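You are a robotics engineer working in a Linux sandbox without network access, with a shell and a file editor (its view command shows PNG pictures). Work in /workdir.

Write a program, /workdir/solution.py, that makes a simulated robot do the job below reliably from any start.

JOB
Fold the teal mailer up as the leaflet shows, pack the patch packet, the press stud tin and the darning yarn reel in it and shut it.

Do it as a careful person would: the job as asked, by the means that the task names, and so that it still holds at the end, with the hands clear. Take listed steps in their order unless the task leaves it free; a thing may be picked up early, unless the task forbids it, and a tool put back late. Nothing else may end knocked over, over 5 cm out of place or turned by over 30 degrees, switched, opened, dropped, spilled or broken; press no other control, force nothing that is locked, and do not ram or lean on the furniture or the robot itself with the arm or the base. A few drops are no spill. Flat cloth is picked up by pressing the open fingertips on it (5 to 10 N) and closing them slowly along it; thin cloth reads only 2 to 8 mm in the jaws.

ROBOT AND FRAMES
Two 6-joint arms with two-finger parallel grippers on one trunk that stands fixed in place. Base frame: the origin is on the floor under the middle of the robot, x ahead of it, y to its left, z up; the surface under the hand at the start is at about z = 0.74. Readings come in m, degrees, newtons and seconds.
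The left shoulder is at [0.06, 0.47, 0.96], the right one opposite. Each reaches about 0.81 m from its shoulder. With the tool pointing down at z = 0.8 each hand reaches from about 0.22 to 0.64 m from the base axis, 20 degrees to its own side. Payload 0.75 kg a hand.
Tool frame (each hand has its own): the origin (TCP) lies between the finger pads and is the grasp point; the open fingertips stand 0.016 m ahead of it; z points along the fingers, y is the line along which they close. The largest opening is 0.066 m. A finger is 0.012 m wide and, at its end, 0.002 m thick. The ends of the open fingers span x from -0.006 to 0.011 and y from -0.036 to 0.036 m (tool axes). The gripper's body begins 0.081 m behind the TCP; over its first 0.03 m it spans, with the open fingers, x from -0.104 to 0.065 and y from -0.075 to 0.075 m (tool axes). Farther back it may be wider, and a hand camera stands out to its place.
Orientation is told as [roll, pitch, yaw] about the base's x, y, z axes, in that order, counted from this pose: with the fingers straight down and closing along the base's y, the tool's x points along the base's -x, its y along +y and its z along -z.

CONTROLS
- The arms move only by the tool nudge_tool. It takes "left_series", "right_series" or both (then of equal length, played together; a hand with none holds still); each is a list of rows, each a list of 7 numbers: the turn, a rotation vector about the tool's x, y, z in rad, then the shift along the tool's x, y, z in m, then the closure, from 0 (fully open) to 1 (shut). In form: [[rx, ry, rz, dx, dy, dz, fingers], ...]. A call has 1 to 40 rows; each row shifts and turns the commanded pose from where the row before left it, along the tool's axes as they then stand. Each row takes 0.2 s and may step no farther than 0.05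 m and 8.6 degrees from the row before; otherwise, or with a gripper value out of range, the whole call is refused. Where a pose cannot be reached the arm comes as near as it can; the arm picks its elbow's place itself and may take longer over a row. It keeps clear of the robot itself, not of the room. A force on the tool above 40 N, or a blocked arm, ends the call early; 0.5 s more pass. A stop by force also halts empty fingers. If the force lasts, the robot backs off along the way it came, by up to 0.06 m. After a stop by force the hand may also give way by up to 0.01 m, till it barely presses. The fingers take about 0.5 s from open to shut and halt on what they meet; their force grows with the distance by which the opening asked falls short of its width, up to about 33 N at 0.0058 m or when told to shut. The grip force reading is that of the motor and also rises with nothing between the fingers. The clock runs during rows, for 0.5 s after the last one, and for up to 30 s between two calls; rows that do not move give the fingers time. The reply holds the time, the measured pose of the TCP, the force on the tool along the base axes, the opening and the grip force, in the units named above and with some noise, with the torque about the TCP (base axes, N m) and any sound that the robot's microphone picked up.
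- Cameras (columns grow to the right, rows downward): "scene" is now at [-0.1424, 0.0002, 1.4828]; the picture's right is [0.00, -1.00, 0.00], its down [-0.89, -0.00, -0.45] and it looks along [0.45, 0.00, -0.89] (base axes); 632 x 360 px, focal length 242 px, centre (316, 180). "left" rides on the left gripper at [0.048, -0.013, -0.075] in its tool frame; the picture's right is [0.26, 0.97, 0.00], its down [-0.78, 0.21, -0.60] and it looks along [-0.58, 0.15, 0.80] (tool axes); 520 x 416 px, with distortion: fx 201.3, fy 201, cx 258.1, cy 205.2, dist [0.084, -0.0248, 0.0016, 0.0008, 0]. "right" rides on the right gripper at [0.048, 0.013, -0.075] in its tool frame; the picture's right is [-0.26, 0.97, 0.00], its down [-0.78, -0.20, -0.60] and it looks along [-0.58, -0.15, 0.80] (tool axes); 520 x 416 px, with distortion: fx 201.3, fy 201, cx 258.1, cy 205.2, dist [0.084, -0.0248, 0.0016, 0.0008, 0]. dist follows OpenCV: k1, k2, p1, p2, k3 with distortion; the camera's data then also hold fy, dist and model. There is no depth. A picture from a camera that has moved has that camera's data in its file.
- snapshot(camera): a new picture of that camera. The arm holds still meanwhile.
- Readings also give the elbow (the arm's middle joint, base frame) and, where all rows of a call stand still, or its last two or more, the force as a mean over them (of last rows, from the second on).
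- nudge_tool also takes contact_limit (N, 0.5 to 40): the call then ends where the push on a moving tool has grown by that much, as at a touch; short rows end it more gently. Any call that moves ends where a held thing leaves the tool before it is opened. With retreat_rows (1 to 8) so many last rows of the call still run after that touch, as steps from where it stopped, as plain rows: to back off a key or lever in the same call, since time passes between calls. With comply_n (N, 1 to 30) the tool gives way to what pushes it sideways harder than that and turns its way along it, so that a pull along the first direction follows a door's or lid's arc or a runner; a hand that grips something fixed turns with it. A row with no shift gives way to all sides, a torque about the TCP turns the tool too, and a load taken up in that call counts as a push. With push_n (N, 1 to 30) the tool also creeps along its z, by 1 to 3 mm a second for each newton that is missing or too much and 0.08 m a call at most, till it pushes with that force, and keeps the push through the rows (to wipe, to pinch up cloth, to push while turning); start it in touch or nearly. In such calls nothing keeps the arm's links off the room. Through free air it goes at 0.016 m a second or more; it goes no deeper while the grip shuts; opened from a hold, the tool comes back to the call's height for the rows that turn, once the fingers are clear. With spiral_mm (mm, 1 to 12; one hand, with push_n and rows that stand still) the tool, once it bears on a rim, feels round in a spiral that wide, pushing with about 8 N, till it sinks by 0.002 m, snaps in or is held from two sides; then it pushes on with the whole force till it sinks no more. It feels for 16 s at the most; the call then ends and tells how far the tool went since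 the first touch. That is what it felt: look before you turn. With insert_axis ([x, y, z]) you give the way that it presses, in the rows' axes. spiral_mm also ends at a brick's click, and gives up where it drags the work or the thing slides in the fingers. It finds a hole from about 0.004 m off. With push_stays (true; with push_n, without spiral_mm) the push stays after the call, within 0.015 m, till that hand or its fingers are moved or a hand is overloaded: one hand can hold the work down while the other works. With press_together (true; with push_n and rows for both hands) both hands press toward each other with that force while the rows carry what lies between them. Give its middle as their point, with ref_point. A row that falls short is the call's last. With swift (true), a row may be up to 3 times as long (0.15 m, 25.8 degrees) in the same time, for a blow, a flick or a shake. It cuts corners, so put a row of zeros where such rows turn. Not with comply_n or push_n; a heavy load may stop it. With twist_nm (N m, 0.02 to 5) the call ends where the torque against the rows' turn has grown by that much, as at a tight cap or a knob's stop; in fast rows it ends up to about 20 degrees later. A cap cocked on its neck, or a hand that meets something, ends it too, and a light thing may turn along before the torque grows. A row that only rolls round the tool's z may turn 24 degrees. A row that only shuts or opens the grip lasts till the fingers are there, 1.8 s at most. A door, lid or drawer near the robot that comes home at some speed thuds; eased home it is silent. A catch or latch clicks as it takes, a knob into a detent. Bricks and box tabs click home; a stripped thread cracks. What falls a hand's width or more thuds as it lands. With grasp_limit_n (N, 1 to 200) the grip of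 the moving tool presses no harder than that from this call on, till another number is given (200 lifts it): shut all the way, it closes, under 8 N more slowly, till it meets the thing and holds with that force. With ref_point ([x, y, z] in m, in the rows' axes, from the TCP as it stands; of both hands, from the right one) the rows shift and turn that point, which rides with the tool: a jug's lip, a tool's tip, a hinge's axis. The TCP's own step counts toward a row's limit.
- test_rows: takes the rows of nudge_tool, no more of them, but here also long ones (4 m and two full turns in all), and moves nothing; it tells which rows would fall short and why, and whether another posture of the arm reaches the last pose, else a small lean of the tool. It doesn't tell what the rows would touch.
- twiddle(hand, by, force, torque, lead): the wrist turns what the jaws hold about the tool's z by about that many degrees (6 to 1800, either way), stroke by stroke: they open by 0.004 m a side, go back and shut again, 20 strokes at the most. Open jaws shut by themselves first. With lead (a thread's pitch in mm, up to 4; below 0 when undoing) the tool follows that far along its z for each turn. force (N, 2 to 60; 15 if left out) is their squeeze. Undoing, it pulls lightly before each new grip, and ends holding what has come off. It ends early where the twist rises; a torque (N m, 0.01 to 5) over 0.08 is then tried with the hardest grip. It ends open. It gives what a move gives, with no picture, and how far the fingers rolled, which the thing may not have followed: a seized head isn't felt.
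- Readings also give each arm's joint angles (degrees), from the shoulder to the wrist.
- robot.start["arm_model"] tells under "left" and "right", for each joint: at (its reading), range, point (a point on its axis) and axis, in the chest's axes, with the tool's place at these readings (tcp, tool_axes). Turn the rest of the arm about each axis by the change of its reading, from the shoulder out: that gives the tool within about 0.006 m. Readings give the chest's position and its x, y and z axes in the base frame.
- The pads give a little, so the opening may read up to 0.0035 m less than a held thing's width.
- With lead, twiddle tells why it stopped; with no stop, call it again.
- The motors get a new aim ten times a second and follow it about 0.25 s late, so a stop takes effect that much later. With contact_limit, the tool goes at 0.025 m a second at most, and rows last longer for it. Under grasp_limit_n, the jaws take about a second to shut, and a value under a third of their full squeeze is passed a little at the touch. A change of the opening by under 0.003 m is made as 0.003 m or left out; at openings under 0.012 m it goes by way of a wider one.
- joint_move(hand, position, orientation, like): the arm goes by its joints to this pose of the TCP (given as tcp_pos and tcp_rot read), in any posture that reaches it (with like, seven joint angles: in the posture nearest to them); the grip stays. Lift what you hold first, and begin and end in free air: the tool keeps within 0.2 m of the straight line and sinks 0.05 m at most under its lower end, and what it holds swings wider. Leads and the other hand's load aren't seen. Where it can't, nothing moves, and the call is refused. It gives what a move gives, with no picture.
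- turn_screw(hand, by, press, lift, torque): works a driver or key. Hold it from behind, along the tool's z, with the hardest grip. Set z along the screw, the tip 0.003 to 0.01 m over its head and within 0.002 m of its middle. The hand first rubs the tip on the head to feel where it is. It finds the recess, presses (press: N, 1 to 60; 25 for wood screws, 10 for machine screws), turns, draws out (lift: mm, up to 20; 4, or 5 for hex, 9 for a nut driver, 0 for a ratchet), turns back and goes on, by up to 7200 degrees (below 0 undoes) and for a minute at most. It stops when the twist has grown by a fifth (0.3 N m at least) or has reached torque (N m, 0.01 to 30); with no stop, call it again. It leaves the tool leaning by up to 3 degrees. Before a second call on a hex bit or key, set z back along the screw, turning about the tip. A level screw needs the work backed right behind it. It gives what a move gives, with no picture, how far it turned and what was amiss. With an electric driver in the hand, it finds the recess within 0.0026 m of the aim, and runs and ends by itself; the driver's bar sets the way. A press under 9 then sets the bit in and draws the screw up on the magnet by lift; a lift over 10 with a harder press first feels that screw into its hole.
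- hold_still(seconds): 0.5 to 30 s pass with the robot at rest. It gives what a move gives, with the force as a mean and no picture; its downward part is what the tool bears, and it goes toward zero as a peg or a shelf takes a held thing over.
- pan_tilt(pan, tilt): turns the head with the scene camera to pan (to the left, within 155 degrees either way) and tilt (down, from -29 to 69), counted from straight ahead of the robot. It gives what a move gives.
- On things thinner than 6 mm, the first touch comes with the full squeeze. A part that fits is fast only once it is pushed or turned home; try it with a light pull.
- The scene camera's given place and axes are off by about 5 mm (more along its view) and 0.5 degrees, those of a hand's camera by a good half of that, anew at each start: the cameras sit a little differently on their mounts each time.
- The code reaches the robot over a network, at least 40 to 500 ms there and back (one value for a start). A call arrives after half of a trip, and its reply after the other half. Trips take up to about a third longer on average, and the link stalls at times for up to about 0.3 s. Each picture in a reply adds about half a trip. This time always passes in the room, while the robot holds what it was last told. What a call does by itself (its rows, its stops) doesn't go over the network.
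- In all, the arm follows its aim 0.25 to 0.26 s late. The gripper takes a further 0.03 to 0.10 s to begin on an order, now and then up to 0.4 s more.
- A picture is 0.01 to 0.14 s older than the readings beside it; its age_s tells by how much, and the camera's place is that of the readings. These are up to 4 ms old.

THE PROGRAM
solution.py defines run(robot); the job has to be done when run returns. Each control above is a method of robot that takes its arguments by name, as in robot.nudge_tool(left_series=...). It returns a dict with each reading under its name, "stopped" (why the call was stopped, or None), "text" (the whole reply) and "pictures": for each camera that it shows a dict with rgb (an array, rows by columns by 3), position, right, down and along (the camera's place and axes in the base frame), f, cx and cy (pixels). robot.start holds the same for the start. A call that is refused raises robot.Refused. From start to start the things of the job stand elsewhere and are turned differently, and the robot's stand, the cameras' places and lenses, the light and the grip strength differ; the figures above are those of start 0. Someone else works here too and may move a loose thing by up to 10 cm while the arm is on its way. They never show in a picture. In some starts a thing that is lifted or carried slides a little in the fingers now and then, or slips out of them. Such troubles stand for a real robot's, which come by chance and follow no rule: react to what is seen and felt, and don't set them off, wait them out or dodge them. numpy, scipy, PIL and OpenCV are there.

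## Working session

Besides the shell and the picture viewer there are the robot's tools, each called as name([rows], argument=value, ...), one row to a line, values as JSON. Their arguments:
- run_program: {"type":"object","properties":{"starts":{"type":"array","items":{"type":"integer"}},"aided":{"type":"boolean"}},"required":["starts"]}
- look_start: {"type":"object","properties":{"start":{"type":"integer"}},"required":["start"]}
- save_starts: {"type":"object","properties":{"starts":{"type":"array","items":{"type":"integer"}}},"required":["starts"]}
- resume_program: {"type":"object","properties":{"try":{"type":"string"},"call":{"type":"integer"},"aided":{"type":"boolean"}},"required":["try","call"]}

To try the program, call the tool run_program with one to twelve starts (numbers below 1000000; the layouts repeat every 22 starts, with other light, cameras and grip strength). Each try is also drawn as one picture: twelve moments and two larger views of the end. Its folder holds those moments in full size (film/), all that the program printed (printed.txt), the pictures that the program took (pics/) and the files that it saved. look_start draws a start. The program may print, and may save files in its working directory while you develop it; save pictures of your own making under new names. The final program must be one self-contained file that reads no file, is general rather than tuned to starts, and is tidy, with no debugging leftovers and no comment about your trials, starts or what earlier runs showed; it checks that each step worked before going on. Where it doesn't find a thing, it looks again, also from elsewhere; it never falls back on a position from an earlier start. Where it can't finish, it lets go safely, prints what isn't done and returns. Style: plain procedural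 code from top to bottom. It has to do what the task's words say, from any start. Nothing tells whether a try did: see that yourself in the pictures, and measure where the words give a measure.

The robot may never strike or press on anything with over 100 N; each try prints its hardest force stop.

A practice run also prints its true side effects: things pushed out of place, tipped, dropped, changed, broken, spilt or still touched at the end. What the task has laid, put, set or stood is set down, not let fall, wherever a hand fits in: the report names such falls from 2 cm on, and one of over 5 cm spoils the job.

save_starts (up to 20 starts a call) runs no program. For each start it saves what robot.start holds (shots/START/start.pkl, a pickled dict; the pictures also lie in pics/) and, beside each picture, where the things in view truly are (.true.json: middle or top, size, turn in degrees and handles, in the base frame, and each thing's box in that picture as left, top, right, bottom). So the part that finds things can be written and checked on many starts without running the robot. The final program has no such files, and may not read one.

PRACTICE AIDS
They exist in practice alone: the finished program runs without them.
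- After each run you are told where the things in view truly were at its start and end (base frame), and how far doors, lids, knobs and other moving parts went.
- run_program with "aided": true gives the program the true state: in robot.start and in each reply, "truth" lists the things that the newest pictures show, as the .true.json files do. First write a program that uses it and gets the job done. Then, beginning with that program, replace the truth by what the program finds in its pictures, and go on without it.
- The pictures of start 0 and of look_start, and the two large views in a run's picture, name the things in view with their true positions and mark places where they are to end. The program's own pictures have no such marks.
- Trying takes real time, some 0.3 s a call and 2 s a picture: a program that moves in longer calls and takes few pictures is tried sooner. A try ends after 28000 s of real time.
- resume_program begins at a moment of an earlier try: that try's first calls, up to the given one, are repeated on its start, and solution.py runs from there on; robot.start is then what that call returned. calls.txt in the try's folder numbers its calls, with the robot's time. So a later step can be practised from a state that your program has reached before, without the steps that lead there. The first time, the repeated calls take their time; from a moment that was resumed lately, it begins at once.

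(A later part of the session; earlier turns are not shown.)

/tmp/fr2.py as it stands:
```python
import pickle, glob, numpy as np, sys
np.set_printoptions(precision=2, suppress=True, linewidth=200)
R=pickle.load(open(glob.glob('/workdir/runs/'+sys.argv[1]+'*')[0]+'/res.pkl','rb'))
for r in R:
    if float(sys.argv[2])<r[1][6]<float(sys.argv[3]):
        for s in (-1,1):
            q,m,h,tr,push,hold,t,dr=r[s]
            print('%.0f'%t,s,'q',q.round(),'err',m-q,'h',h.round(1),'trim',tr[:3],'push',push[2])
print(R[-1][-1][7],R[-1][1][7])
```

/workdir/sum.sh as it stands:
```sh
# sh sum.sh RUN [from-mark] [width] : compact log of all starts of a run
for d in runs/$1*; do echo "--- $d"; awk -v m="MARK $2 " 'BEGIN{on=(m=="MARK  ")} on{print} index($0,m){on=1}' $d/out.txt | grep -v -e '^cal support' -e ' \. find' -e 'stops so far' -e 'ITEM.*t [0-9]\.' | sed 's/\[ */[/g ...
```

```bash
cd /workdir && sh sum.sh 043_start6 room 250 | grep -v -e pinch -e MARK; sh sum.sh 043_start4 room 250; sh sum.sh 043_start13 room 250 | grep -v -e 'pinch<' -e MARK
```

```text
--- runs/043_start6
#1 slide_to t75 p [21.4 370 -0.4] r [0 0 -1.8] ERR [0.2 -0.1 0.4] [0 0.1 0.1] n 282
#2 slide_to t82 p [21.4 370 -0.4] r [0 0 -1.8] ERR [0.3 0.2 0.4] [-0.1 0 0 ] n 544
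#3 slide_to t91 p [6.3 297 0.5] r [0.4 0 -0.8] ERR [0.3 0.7 -0.6] [-0.5 0 0 ] n 267
 tips [array([-153.9, 55.5, -0.3]), array([141.6, 58.9, 0.4])] [array([-2., -1., 0]), array([2., -1., 0])]
#4 slide_to t95 p [3.9 293.1 0.5] r [0.1 0 0.2] ERR [0.3 0.6 -0.5] [-0.2 0 -0.1] n 264
 tips [array([-155.3, 55.5, -0.2]), array([141.7, 59.4, 0.1])] [array([-1., -0., 0]), array([5., 1., 0])]
#5 slide_to t98 p [2.1 291.8 0.5] r [0.3 -0.1 0.6] ERR [0.4 0.6 -0.5] [-0.4 0.1 0 ] n 272
 tips [array([-155.8, 55.4, -0.1]), array([143.3, 59.8, -0.1])] [array([-0., -1., 0]), array([8., 4., 0])]
#6 slide_to t102 p [1.9 291.7 0.6] r [0 0 0.7] ERR [0.1 0.1 -0.6] [-0.1 0.1 0 ] n 217
#7 take_by_lid t111 p [1.5 282.5 34 ] r [29.7 -0.2 0.4] front=-3 ERR [0.2 -0.1 0.6] [-0.2 -0.4 -0.3] n 225
#13 (raise_walls) t146 p [-3.7 372.3 108.9] r [-50.1 -0.5 1.8] front=7 back=137 lid=13 Lbe=-2 | L dp [1 -1 0] dr [0 -1 0] err [-4 7 -2] F [4 15 -8] | R dp [0 0 0] dr [-1 1 -1] err [-2 -1 1] F [9 -6 1]
#14 (raise_walls) t147 p [-4.6 370.1 108.2] r [-51 -0.9 2.7] front=7 back=139 lid=13 Lbe=-5 Rbe=-5 | L dp [1 -1 0] dr [0 -1 0] err [-5 10 -1] F [3 16 -9] | R dp [0 0 0] dr [0 2 -2] err [-2 -1 1] F [8 -7 3]
#15 (raise_walls) t149 p [-3.5 366.9 105 ] r [-51.5 -1 3.7] front=6 back=141 lid=13 Lbe=-9 Rbe=-9 | L dp [0 -1 0] dr [-1 -3 1] err [-4 2 -5] F [2 18 -11] | R dp [0 0 0] dr [0 2 -3] err [0 -3 -3] F [-5 -2 2]
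#16 (raise_walls) t150 p [-3.3 368.1 106.6] r [-52.1 -0.2 3.8] front=6 back=143 lid=12 Lbe=-14 Rbe=-14 | L dp [1 -1 0] dr [-2 -3 2] err [-3 2 -3] F [-7 4 -12] | R dp [1 1 0] dr [0 2 -3] err [1 -1 -2] F [10 -8 0]
#17 (raise_walls) t155 p [-3.6 369.8 108.8] r [-52.7 0.8 3.3] front=6 back=146 lid=10 Lbe=-21 Rbe=-21 | L dp [0 -1 0] dr [-1 -2 2] err [-2 2 0] F [-5 7 -10] | R dp [1 1 0] dr [0 1 -3] err [1 0 0] F [8 -5 -1]
#18 raise_walls t159 p [-2.9 375.1 5.5] r [-2.1 2 1.6] front=86 back=86 lid=-3 Lbe=-8 Rbe=-8 Router=2 ERR [0.7 1.8 0.3] [0.9 -1 -0.8] lid-4 n 280
#19 raise_walls t164 p [-0.4 378.1 1.5] r [0.4 0.8 0.1] front=92 back=85 lid=-3? Lbe=-8 Rbe=-8 ERR [0.4 1.5 0.6] [-0.5 -0.2 -0.4] n 298
#20 square_up<run t166 p [0.3 378.2 0.1] r [0.6 0 0.2] front=91 back=84 lid=-3? Lbe=-8 Rbe=-8 ERR [0.2 0.8 0.4] [-1.4 0.1 0 ] n 263
#21 (fold_ear) t176 p [0.1 378.4 0.2] r [0.2 0.1 0.1] front=91 back=86 Lbe=165 Rbe=-8 | R dp [-1 -1 1] dr [0 0 0] err [0 1 0] F [3 1 11]
#22 fold_ear t179 p [-1 376.7 0.2] r [0.1 0.1 1 ] front=91 back=84 Lbe=95 Rbe=-8 ERR [0.4 0.8 0.5] [-0.3 -0.2 0 ] n 381
#23 (fold_ear) t190 p [-0.4 377.8 0.2] r [0.3 0.1 0.3] front=91 back=83 Lfe=166 Lbe=95 Rbe=-8 | R dp [-1 -1 1] dr [0 0 0] err [-1 1 0] F [2 -1 10]
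#24 fold_ear t193 p [-0.6 377.8 0.2] r [0.1 0.1 0.2] front=91 back=83 Lfe=96 Lbe=95? Rbe=-8 ERR [0.6 0.7 0.6] [-0.8 0 0 ] n 361
#27 square_up<swap t206 p [1.1 377.9 0.6] r [-0.4 0.1 0 ] front=89 back=82 Lfe=96 Lbe=95? Rbe=-8 ERR [0.2 0.8 0.6] [-0.9 0.1 0 ] n 247
#28 (fold_ear) t218 p [-10.6 382.3 0.4] r [-0.3 0 7.5] front=90 back=92 lid=2 Lfe=96 Lbe=95? Rbe=111 | L dp [0 -1 0] dr [-2 6 0] err [-3 1 1] F [-1 2 -3]
#29 fold_ear t220 p [-1.9 377.9 1.2] r [-0.6 -0.4 -0.1] front=89 back=84 Lfe=96 Lbe=95 Rbe=65 ERR [0.3 0.4 0.7] [-0.1 0 -0.3] Rbe+28 n 356
#30 (fold_ear) t232 p [-2.2 379.6 1.9] r [-2.1 0.1 0.7] front=88 back=82 Lfe=96 Rfe=164 Lbe=95 Rbe=65 | L dp [0 0 1] dr [-1 0 0] err [-1 2 3] F [2 2 -3]
#31 fold_ear t234 p [-2 379.6 2.1] r [-2 -0.1 0.7] front=87 back=82 Lfe=96 Rfe=95 Lbe=95 Rbe=65 ERR [-0.4 0.4 0.9] [-0.5 0 -0.3] Rbe+28 n 325
#32 square_up<run t236 p [-1.7 380 0.1] r [0 -0.1 0.4] front=89 back=82 Lfe=96 Rfe=95 Lbe=95 Rbe=65 ERR [0.2 0.3 0.8] [-0.7 0.1 -0.1] Rbe+28 n 227
#33 (roll_wall) t242 p [-5.3 378.1 20.1] r [-0.3 -12.1 -0.7] front=88 back=82 Lfe=96 Rfe=95 Lbe=95 Rbe=65 Louter=12 | L dp [0 -1 1] dr [-1 -1 -2] err [-1 -2 -2] F [4 2 5]
#34 (roll_wall) t249 p [-2.8 381.2 0.1] r [0 0 1.6] front=89 back=72 Lfe=95 Rfe=95 Lbe=95 Rbe=89 Router=89 Rtop=44 Rinner=99 | L dp [0 -1 1] dr [-2 1 0] err [0 1 -1] F [-7 -6 6]
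 gap 28.0
#35 (roll_wall) t252 p [6.8 377.7 4.3] r [0.2 -2.5 -0.5] front=89 back=73 Lfe=95 Rfe=94 Lbe=95 Rbe=89 Louter=2 Router=90 Rtop=40 Rinner=113 | L dp [0 0 1] dr [-2 0 2] err [7 -2 2] F [1 -4 5]
 gap 26.0 [-1.9 -7.7 -4.9] [-5.3, -2.2, 11.2] 22.1
#36 (roll_wall) t254 p [5.9 376.5 0.7] r [-0.5 0 -1.3] front=88 back=73 Lfe=95 Rfe=93 Lbe=95 Rbe=89 Router=90 Rtop=41 Rinner=114 | L dp [0 -1 1] dr [-1 -1 0] err [6 -3 1] F [2 -1 2]
#37 roll_wall t258 p [4.2 378.8 0.5] r [0.1 -0.1 -0.7] front=88 back=74 Lfe=95 Rfe=93 Lbe=95 Rbe=74 Router=52 Rtop=31 Rinner=69 ERR [-0.3 0.6 0.7] [-0.9 0.4 0 ] Rbe+18 Router+38 Rtop+49 Rinner+31 n 204
TROUBLE rwall dev: wall sprang
#38 (run) t258 p [4.2 378.7 0.5] r [0 -0.1 -0.7] front=88 back=74 Lfe=95 Rfe=93 Lbe=95 Rbe=74? Router=52 Rtop=31 Rinner=69 | L dp [0 0 1] dr [-2 0 0] err [5 -1 -1] F [0 0 4]
--- runs/043_start4
#5 slide_to t113 p [36.8 352 -0.4] r [0 0 33.1] ERR [0.1 -0.1 0.5] [-0.1 0.1 0 ] n 249
#6 slide_to t118 p [36.7 352 -0.4] r [0 0 33.1] ERR [0.1 0.2 0.3] [-0.1 0 0 ] n 470
 >> stopped in row 7 (left hand): the force on the tool passed its limit at 40 N (the readings are from after the stop); the commanded pose is now the measured one
TROUBLE lid a move was cut short
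#7 (run) t125 p [36.7 352 -0.4] r [0 0 33.1] 
== MARK trouble t 125.6
--- runs/043_start13
#3 slide_to t103 p [80.9 390.4 -0.4] r [0 0 -25.7] ERR [0.1 0 0.4] [0 0.1 0 ] n 280
#4 slide_to t108 p [81 390.3 -0.4] r [0 0 -25.8] ERR [0 0.4 0.4] [-0.2 0.1 0 ] n 533
#5 slide_to t121 p [15.9 301.8 0.4] r [0.2 0 -2 ] ERR [0.2 0 -0.4] [-0.2 0 0 ] n 267
 tips [array([-159.6, 53.4, 0.4]), array([137.7, 58.5, 0 ])] [array([-2., 0., 0]), array([5., 2., 0])]
#6 slide_to t124 p [5.9 293.7 0.5] r [0.1 0 0.3] ERR [0.5 0 -0.5] [-0.1 0 0 ] n 270
 tips [array([-162 , 53.5, -0.2]), array([137.7, 59 , -0.3])] [array([-1., -1., 0]), array([7., 4., 0])]
#7 slide_to t128 p [-2.5 289.8 0.5] r [0.1 0 -0.2] ERR [0.3 0.2 -0.5] [-0.1 0 0 ] n 258
 tips [array([-157.6, 53.6, -0.4]), array([137.5, 58.7, 0 ])] [array([-0., -2., 0]), array([4., 2., 0])]
#8 slide_to t132 p [-2.9 289.7 0.6] r [0 0 -0.2] ERR [0.1 -0.3 -0.5] [0 0.1 0.1] n 219
#9 take_by_lid t143 p [-2.9 282.5 29.1] r [27.2 0.2 -0.2] front=-3 ERR [-0.1 -0.4 1.3] [-0.4 -0.3 -0.2] front+3 n 226
#15 (raise_walls) t181 p [-3.5 372.4 108.8] r [-50.5 -0.6 1.6] front=6 back=137 lid=14 Lbe=-2 Rbe=-2 | L dp [0 2 1] dr [0 -1 0] err [-4 5 -1] F [5 14 -8] | R dp [0 1 0] dr [-1 1 -1] err [-2 0 0] F [11 -7 1]
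#16 (raise_walls) t182 p [-4.7 369.7 107.5] r [-51.9 -1 2.2] front=6 back=139 lid=13 Lbe=-6 Rbe=-6 | L dp [0 2 1] dr [0 -1 0] err [-6 8 0] F [3 15 -8] | R dp [0 1 0] dr [0 1 -1] err [-3 -1 0] F [10 -6 2]
#17 (raise_walls) t184 p [-2.1 366.2 105.3] r [-52.8 -0.5 2.6] front=5 back=141 lid=13 Lbe=-10 Rbe=-10 | L dp [0 2 1] dr [-1 -2 1] err [-3 2 -2] F [2 14 -11] | R dp [0 1 0] dr [0 2 -2] err [0 -4 -3] F [-11 2 1]
#18 (raise_walls) t185 p [-0.1 369.2 107.8] r [-52.2 -0.4 2.6] front=5 back=143 lid=12 Lbe=-14 Rbe=-14 | L dp [0 2 2] dr [-1 -2 1] err [0 2 0] F [-9 -2 0] | R dp [0 1 0] dr [0 2 -3] err [2 -1 -1] F [5 -6 -1]
#19 (raise_walls) t190 p [0 370 109.1] r [-54.1 -0.1 2.4] front=4 back=145 lid=12 Lbe=-19 Rbe=-19 | L dp [0 2 2] dr [-1 -2 1] err [0 2 1] F [-8 1 -1] | R dp [0 1 0] dr [0 2 -3] err [3 1 2] F [3 -4 0]
#20 raise_walls t196 p [-1.8 377.6 6.1] r [-2.9 1.9 1 ] front=84 back=88 lid=-4 Lbe=-6 Rbe=-6 Router=2 ERR [0.1 1 0.7] [1.5 -0.9 -0.7] lid-4 n 279
#21 raise_walls t201 p [0 378.8 1.6] r [0 0.6 0.3] front=91 back=84 lid=-4? Lbe=-6 Rbe=-6 ERR [0 1.2 0.8] [-0.4 -0.2 -0.3] n 301
#22 square_up<run t203 p [1.5 378.7 0.1] r [0.7 0.1 0.4] front=90 back=84 lid=-4? Lbe=-6 Rbe=-6 ERR [0 0.3 0.6] [-1.7 0 0.1] n 250
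#23 (fold_ear) t214 p [1.9 378.7 0.1] r [0.2 0 -0.1] front=90 back=87 Lbe=166 Rbe=-6? | R dp [-1 0 1] dr [-1 0 0] err [1 1 -1] F [0 3 7]
#24 fold_ear t217 p [0.9 377.1 0.2] r [0 0.1 0.9] front=90 back=85 Lbe=96 Rbe=-6 ERR [0.3 0.1 0.7] [-0.1 -0.2 -0.1] n 353
#25 (fold_ear) t229 p [2.2 378.7 0.2] r [0.2 0.1 -0.5] front=90 back=83 Lfe=166 Lbe=96 Rbe=-6 | R dp [-1 0 0] dr [-1 0 0] err [1 0 -1] F [0 1 6]
#26 fold_ear t231 p [2.2 378.7 0.2] r [0.1 0.1 -0.6] front=90 back=83 Lfe=96 Lbe=96? Rbe=-6 ERR [0.5 0.2 0.7] [-1 0 0.2] Lfe-3 n 366
#29 square_up<swap t246 p [1 377.6 0.3] r [0 0.1 -0.6] front=89 back=82 Lfe=96 Lbe=96 Rbe=-6? ERR [-0.2 -0.2 1.3] [-0.7 0.1 0.2] Lfe-3 n 252
#30 (fold_ear) t259 p [0.2 377.8 0.2] r [0.2 0 0 ] front=90 back=91 Lfe=96 Lbe=96 Rbe=165 | L dp [0 -1 0] dr [-1 0 0] err [0 -1 0] F [-2 -2 8]
#31 fold_ear t262 p [1.6 377 0.2] r [0.1 0 -1 ] front=90 back=85 Lfe=96 Lbe=96 Rbe=95 Rwing=2 ERR [0 0.2 0.8] [0 0 -0.1] Lbe+3 n 338
#32 (fold_ear) t274 p [-0.1 378.7 0.2] r [0.1 0 0.3] front=90 back=84 Lfe=96 Rfe=164 Lbe=96 Rbe=95 Rwing=2 | L dp [0 -1 0] dr [-1 0 0] err [0 0 0] F [-2 -1 7]
#33 fold_ear t276 p [0 378.7 0.2] r [0.1 0 0.3] front=90 back=84 Lfe=96 Rfe=95 Lbe=96 Rbe=95 Rwing=2 ERR [-0.3 0.2 1 ] [-0.9 -0.1 -0.3] n 319
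#34 square_up<run t278 p [-1.2 378.1 0.6] r [0 -0.1 0.6] front=90 back=83 Lfe=96 Rfe=95 Lbe=96 Rbe=95 Rwing=2 ERR [0 0 0.8] [-0.9 0.2 0.1] n 234
#35 (roll_wall) t285 p [-4.7 376.3 20.5] r [-1.1 -11.8 0 ] front=88 back=83 Lfe=96 Rfe=95 Lbe=96 Rbe=95 Rwing=2? Louter=12 | L dp [0 -2 0] dr [-1 0 -2] err [-1 -2 -1] F [1 1 4]
#36 (roll_wall) t292 p [-0.6 379.3 0.3] r [0.1 0 1.2] front=89 back=83 Lfe=96 Rfe=92 Lbe=96 Rbe=89 Router=88 Rtop=86 Rinner=65 | L dp [0 -1 0] dr [-1 1 0] err [1 0 -1] F [-6 -5 5]
 gap 8.4
#37 (roll_wall) t296 p [4.3 377.6 2.5] r [0.4 -1.3 -0.1] front=89 back=83 Lfe=96 Rfe=90 Lbe=96 Rbe=90 Router=90 Rtop=70 Rinner=110 | L dp [0 -1 0] dr [-2 0 1] err [4 -1 0] F [-2 -4 6]
 gap 8.4 [3.7 -4.5 -6.6] [-7.4, -12.5, 15.0] 16.3
#38 (roll_wall) t298 p [3.4 377 0.4] r [0 0 -0.4] front=89 back=83 Lfe=96 Rfe=90 Lbe=96 Rbe=90 Router=90 Rtop=70 Rinner=110 | L dp [0 -1 0] dr [-1 0 0] err [4 -1 -1] F [-2 -2 3]
#39 roll_wall t302 p [3.4 377.4 0.2] r [0 0 -0.4] front=89 back=83 Lfe=96 Rfe=90 Lbe=96 Rbe=90 Router=90 Rtop=72 Rinner=106 ERR [-0.9 0.3 1.3] [-0.5 0.6 0.4] Rfe+3 Rbe+3 Rtop+8 Rinner-6 n 255
 >> heard: click, click
#40 (lock_wall) t306 p [3.4 377.6 0.2] r [0.1 0.1 -0.2] front=89 back=87 Lfe=96 Rfe=90 Lbe=96 Rbe=90? Router=90 Rtop=91 Rinner=89 | L dp [0 -1 0] dr [-1 0 0] err [4 -1 -1] F [-1 -1 4]
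 click True
#41 lock_wall t308 p [3.6 377.7 0 ] r [0.3 -0.1 -0.1] front=89 back=88 Lfe=96 Lbe=96 Rtop=91 Rinner=88 ERR [-0.4 -0.2 2 ] [-0.5 0.4 0 ] Lbe+4 Rtop-7 Rinner+7 n 290
#44 square_up<swap t324 p [-0.9 379.1 0.1] r [0.3 0 -0.5] front=89 back=88 Lfe=87 Lbe=96 Rtop=91 Rinner=88? ERR [-0.6 -0.4 1.5] [-1.4 0.4 0.3] Lfe+9 Lbe+4 Rtop-7 n 202
#45 (roll_wall) t331 p [1.4 378.7 23.1] r [0.3 14.4 -0.5] front=89 back=88 Lfe=87 Lbe=96 Rtop=91 Rinner=88? | R dp [0 -2 0] dr [-2 0 0] err [0 -1 0] F [-4 1 6]
#46 (roll_wall) t338 p [-1.2 380.7 0.3] r [0.1 0.1 -0.9] front=89 back=88 Lfe=94 Lbe=94 Louter=90 Rtop=91 Rinner=88? | R dp [0 -2 0] dr [-1 -1 1] err [-1 1 0] F [6 -5 7]
 gap 8.6
#47 (roll_wall) t341 p [-4.4 379.7 2.1] r [0.3 1 -0.2] front=89 back=88 Lfe=90 Lbe=90 Louter=90 Rtop=91 Rinner=88? | R dp [0 -2 0] dr [-1 0 0] err [-3 0 1] F [4 -3 5]
 >> heard: click, click
 gap 8.8 [-2.4 -4.4 -4.9] [-7.0, 11.7, 14.0] 13.2
#48 (roll_wall) t344 p [-3.7 379.4 0.4] r [0.1 0 0.2] front=89 back=88 Lfe=90 Lbe=90 Louter=90 Rtop=92 Rinner=88? | R dp [0 -2 0] dr [-1 0 1] err [-2 0 0] F [2 -1 4]
#49 roll_wall t347 p [-3.7 380.1 0.5] r [0 0.1 0 ] front=89 back=89 Lfe=90 Lbe=90 Louter=90 Ltop=80 Rtop=92 Linner=99 Rinner=88 ERR [-0.3 0.4 0.6] [-0.5 0.1 0 ] Lfe+6 Lbe+11 Rtop-8 Rinner+7 n 229
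#50 (lock_wall) t352 p [-3.8 380.1 0.2] r [0 0 0] front=89 back=89 Lfe=89 Lbe=90? Louter=89 Ltop=86 Rtop=92 Linner=93 Rinner=88 | R dp [0 -2 0] dr [-1 0 1] err [-3 1 0] F [1 -2 5]
 click False
#51 lock_wall t354 p [-4.3 380.1 0.3] r [-0.1 0.2 0 ] front=89 back=89 Rtop=92 Rinner=88 ERR [0.5 0.2 1.8] [-0.1 0 0 ] Ltop-3 Rtop-8 Rinner+7 n 260
#52 put_down t363 p [0.8 378.5 0.2] r [0.2 0 0.6] front=89 back=89 Rtop=92 Rinner=88 ERR [-0.1 2.4 -0.2] [-0.2 0 0.1] Ltop-3 Rtop-8 Rinner+7 n 222
 patch packet gap 42.8 yaw 156.0
#53 (pick_up) t376 p [0.9 378.4 0.2] r [0.1 0 0.5] front=89 back=89 Rtop=92 Rinner=88 
 ITEM patch packet [-188.7 362.6 86 ] -179.0 0 t 383.4
#54 pack t383 p [0.8 378.4 0.2] r [0.1 0.1 0.6] front=89 back=89 Rtop=92 Rinner=88 ERR [0.8 1.2 0 ] [-0.3 -0.2 0 ] Ltop-3 Rtop-8 Rinner+7 n 273
 ITEM patch packet [-37.9 389.5 13 ] -180.0 1 t 388.6
#55 (set_down) t388 p [-0.1 377.9 0.1] r [0.1 0.1 0.2] front=89 back=89 Rtop=92 Rinner=88 
 ITEM patch packet [-40.9 388.5 12 ] 180.0 0 t 393.7
#56 pack t393 p [-5.6 375.7 0.1] r [0.4 0 -1.7] front=89 back=89 Rtop=92 Rinner=88? ERR [0.7 1.8 0.1] [-0.4 0.2 0.1] Ltop-3 Rtop-8 n 281
 press stud tin gap 47.2 yaw -45.0
#57 (pick_up) t407 p [-5.6 375.8 0.1] r [0.4 0 -1.7] front=89 back=89 Rtop=92 Rinner=88 
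 ITEM press stud tin [185.3 350.8 82 ] -48.0 1 t 412.6
#58 pack t412 p [-5.7 375.6 0.3] r [0 0.1 -1.7] front=89 back=89 Rtop=92 Rinner=88 ERR [-0.5 1.6 -0.2] [-0.2 0.2 0 ] Ltop-3 Rtop-8 Rinner+7 n 275
 ITEM press stud tin [32.1 394.9 13 ] -48.0 0 t 417.9
#59 (set_down) t417 p [-3.4 375.3 0.1] r [0.3 0 -1.3] front=89 back=89 Rtop=92 Rinner=88 
 ITEM press stud tin [35.1 393.9 13 ] -48.0 0 t 424.4
#60 pack t424 p [0.5 373.7 0 ] r [0.6 0 -0.1] front=89 back=89 Rtop=92 Rinner=88 ERR [-0.4 2.2 0.1] [-0.5 -0.1 -0.2] Ltop-3 Rtop-8 Rinner+7 n 290
TROUBLE reel the darning yarn reel could not be picked up
#61 (run) t495 p [0.5 373.7 0 ] r [0.6 0.1 0 ] front=89 back=89 Rtop=92 Rinner=88 
```

```bash
cd /workdir && grep -A14 "MARK tin" runs/043_start13/out.txt | cut -c1-150; grep -m4 find runs/043_start13/out.txt; sed -i 's/q,m,h,tr,push,hold,t,dr=r\[s\]/q,m,h,tr,push,hold,t=r[s][:7]/; s/^print(R\[-1\].*//; s/r\[1\]\[6\]/r[-1][6]/; s/for s in (-1,1):/for s in r:/' /tmp/fr2.py; python3 /tmp/fr2.py 043_start4 113 140; tail -8 runs/043_start4/calls.txt; ls runs/043_start13/pics | tail -4; python3 - <<'EOF'
import cv2,glob,numpy as np
a=sorted(glob.glob('/workdir/runs/043_start13/pics/*right.png'))[-1]
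b=sorted(glob.glob('/workdir/runs/043_start4/film/*'))[-1]
c=sorted(glob.glob('/workdir/runs/043_start4/pics/*scene.png'))[-1]
cv2.imwrite('/workdir/v/a.png',np.hstack([cv2.resize(cv2.imread(a),(520,416)),cv2.resize(cv2.imread(b),(520,416)),cv2.resize(cv2.imread(c)[60:330,130:470],(520,416))]))
EOF
```

```text
== MARK tin t 424.4
   . find darning yarn reel 0 0.33 [304. 311.   0.] 0
   . find darning yarn reel 1 0.81 [318. 470.   0.] 0
   . find darning yarn reel 1 0.22 [318. 470.   0.] 0
   . find darning yarn reel 0 0.86 [318. 469.   0.] 0
   . find darning yarn reel 1 0.21 [318. 470.   0.] 0
   . find darning yarn reel 0 0.86 [318. 469.   0.] 0
   . find darning yarn reel 1 0.21 [319. 469.   0.] 0
   . find darning yarn reel 0 0.86 [318. 469.   0.] 0
   . find darning yarn reel 1 0.2 [318. 470.   0.] 0
   . find darning yarn reel 0 0.86 [318. 469.   0.] 0
   . find darning yarn reel 1 0.2 [319. 469.   0.] 0
TROUBLE reel the darning yarn reel could not be picked up
#61 (run) t495 p [  0.5 373.7  -0. ] r [ 0.6  0.1 -0. ] front=89 back=89 Rtop=92 Rinner=88 
== MARK trouble t 495.3
   . find patch packet 0 0.91 [-180.  321.    0.] 66
   . find press stud tin 0 0.74 [319. 389.   0.] 0
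   . find darning yarn reel 0 0.86 [318. 469.   0.] 0
   . find patch packet 0 0.91 [-180.  321.    0.] 66
113 -1 q [ 26.  -9. 112.  11.  72. -16.] err [ 0.08 -0.28  0.69  0.14 -0.1  -0.35] h [1. 0. 1. 1. 1. 0.] trim [0. 0. 0.] push 0.0
113 1 q [ 27.  -9. 113.   7.  71. -12.] err [ 0.19  0.26 -0.11 -0.14  0.04  0.19] h [0. 0. 0. 1. 0. 1.] trim [0. 0. 0.] push 0.0
118 -1 q [ 49.  29. 103. -13.  37. -43.] err [-0.13  0.15 -0.05 -0.01  0.14  0.07] h [1. 1. 0. 0. 0. 0.] trim [0. 0. 0.] push 0.0
118 1 q [  34.   43.   77.   14.   49. -143.] err [ 0.12 -0.21  0.57 -0.2  -0.45  0.56] h [1.  1.  0.  1.  0.6 0. ] trim [0. 0. 0.] push 0.0
121 -1 q [ 49.  34. 103. -15.  31. -41.] err [ 0.11  0.05  0.07 -0.44  0.09  0.43] h [0.9 1.  1.  0.  0.  1. ] trim [0. 0. 0.] push 0.0
121 1 q [  34.   47.   77.   14.   45. -144.] err [ 0.1  -0.11  0.51  0.01 -0.1   0.06] h [1. 1. 1. 1. 0. 0.] trim [0. 0. 0.] push 0.0
122 -1 q [ 49.  34. 103. -15.  31. -41.] err [ 0.12  0.08  0.23 -0.5  -0.11  0.42] h [0.9 1.  1.  0.  0.  1. ] trim [0. 0. 0.] push 0.0
122 1 q [  34.   47.   77.   14.   45. -144.] err [ 0.06  0.15  0.13  0.08 -0.08 -0.23] h [0.3 1.  0.  0.9 0.7 0. ] trim [0.  0.1 0. ] push 0.0
124 -1 q [ 50.  38.  97. -14.  33. -41.] err [-0.77 -1.81  3.54 -1.   -0.37  0.49] h [1. 1. 0. 1. 1. 0.] trim [0. 0. 0.] push -3.5
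124 1 q [  35.   46.   80.   15.   42. -144.] err [-0.78  0.43 -1.32 -0.07  0.73 -0.7 ] h [1. 0. 1. 1. 0. 1.] trim [0.   0.08 0.  ] push -3.5
125 -1 q [ 49.  36. 101. -15.  33. -40.] err [ 0.01 -0.02  0.02 -0.    0.01  0.01] h [0.5 0.5 0.5 0.5 0.5 0.5] trim [0. 0. 0.] push 0.0
125 1 q [  35.   46.   80.   15.   42. -144.] err [-0.83  0.46 -1.4   0.05  0.73 -0.83] h [1. 0. 1. 1. 0. 1.] trim [0.   0.08 0.  ] push -3.5
126 -1 q [ 49.  36. 101. -15.  33. -40.] err [-0.01 -0.04  0.02  0.01  0.01 -0.02] h [0.5 0.5 0.5 0.5 0.5 0.5] trim [0. 0. 0.] push 0.0
126 1 q [  34.   47.   79.   15.   43. -145.] err [ 0.03  0.03 -0.18 -0.05  0.14  0.09] h [0.5 0.5 0.5 0.5 0.5 0.5] trim [0. 0. 0.] push 0.0
70 118.8 s snapshot
71 119.0 s snapshot
72 120.8 s nudge_tool
73 121.8 s nudge_tool
74 123.9 s nudge_tool
75 124.7 s joint_move
76 125.6 s joint_move
77 125.8 s snapshot
287_right.json
287_right.png
289_scene.json
289_scene.png
```

View /workdir/v/a.png

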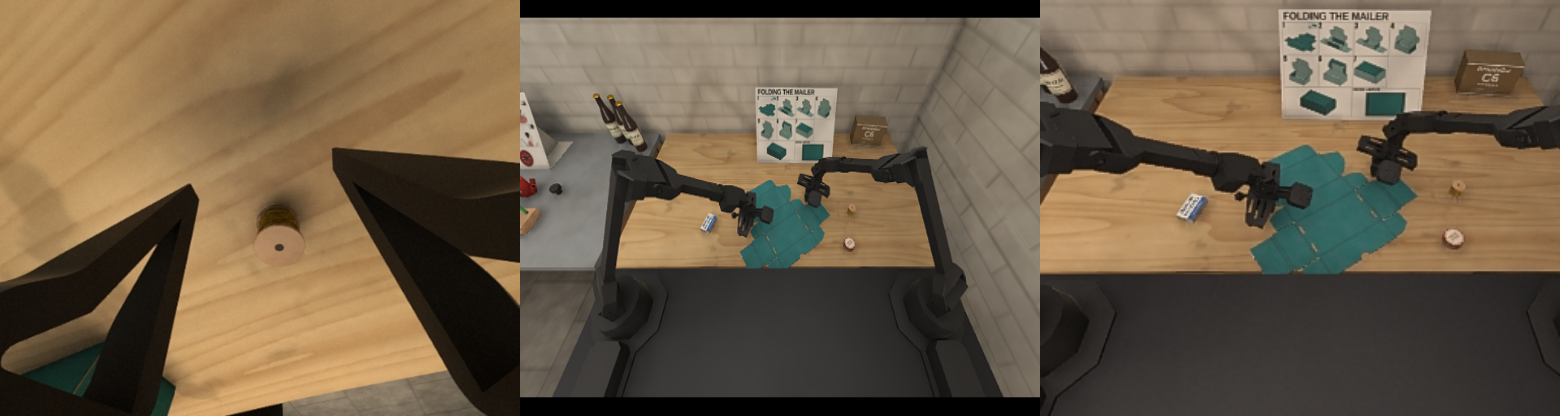

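```bash
cd /workdir && ls && ls d2 && cat mk.sh sum.sh
```

```text
__pycache__
call.sh
d2
d2_old
dev
ed.py
hp.py
lv.py
mk.sh
o.sh
oo.sh
pics
runs
sh.py
shots
solution.py
start0
sum.sh
tr.py
v
a_base.py
b_move.py
c_dev.py
d_steps.py
dry.py
e_see.py
f_find.py
fake.py
g_look.py
h_steps.py
q.py
r1.py
r10.py
r11.py
r2.py
r3.py
r4.py
r5.py
r6.py
r7.py
r8.py
r9.py
t1.py
t2.py
vt.py
x1.py
z_run.py
# sh mk.sh [RUN mark] -> solution.py (dev build)
cat d2/a_base.py d2/b_move.py d2/c_dev.py d2/e_see.py d2/f_find.py d2/g_look.py d2/h_steps.py d2/z_run.py > solution.py
[ -n "$1" ] && echo "FROM = ('$1', '$2')" >> solution.py && sh call.sh $1 $2
true
# sh sum.sh RUN [from-mark] [width] : compact log of all starts of a run
for d in runs/$1*; do echo "--- $d"; awk -v m="MARK $2 " 'BEGIN{on=(m=="MARK  ")} on{print} index($0,m){on=1}' $d/out.txt | grep -v -e '^cal support' -e ' \. find' -e 'stops so far' -e 'ITEM.*t [0-9]\.' | sed 's/\[ */[/g; s/\. / /g; s/\.\]/]/g; s/-0\([] ]\)/0\1/g; s/  */ /g' | cut -c1-${3:-200}; done
```

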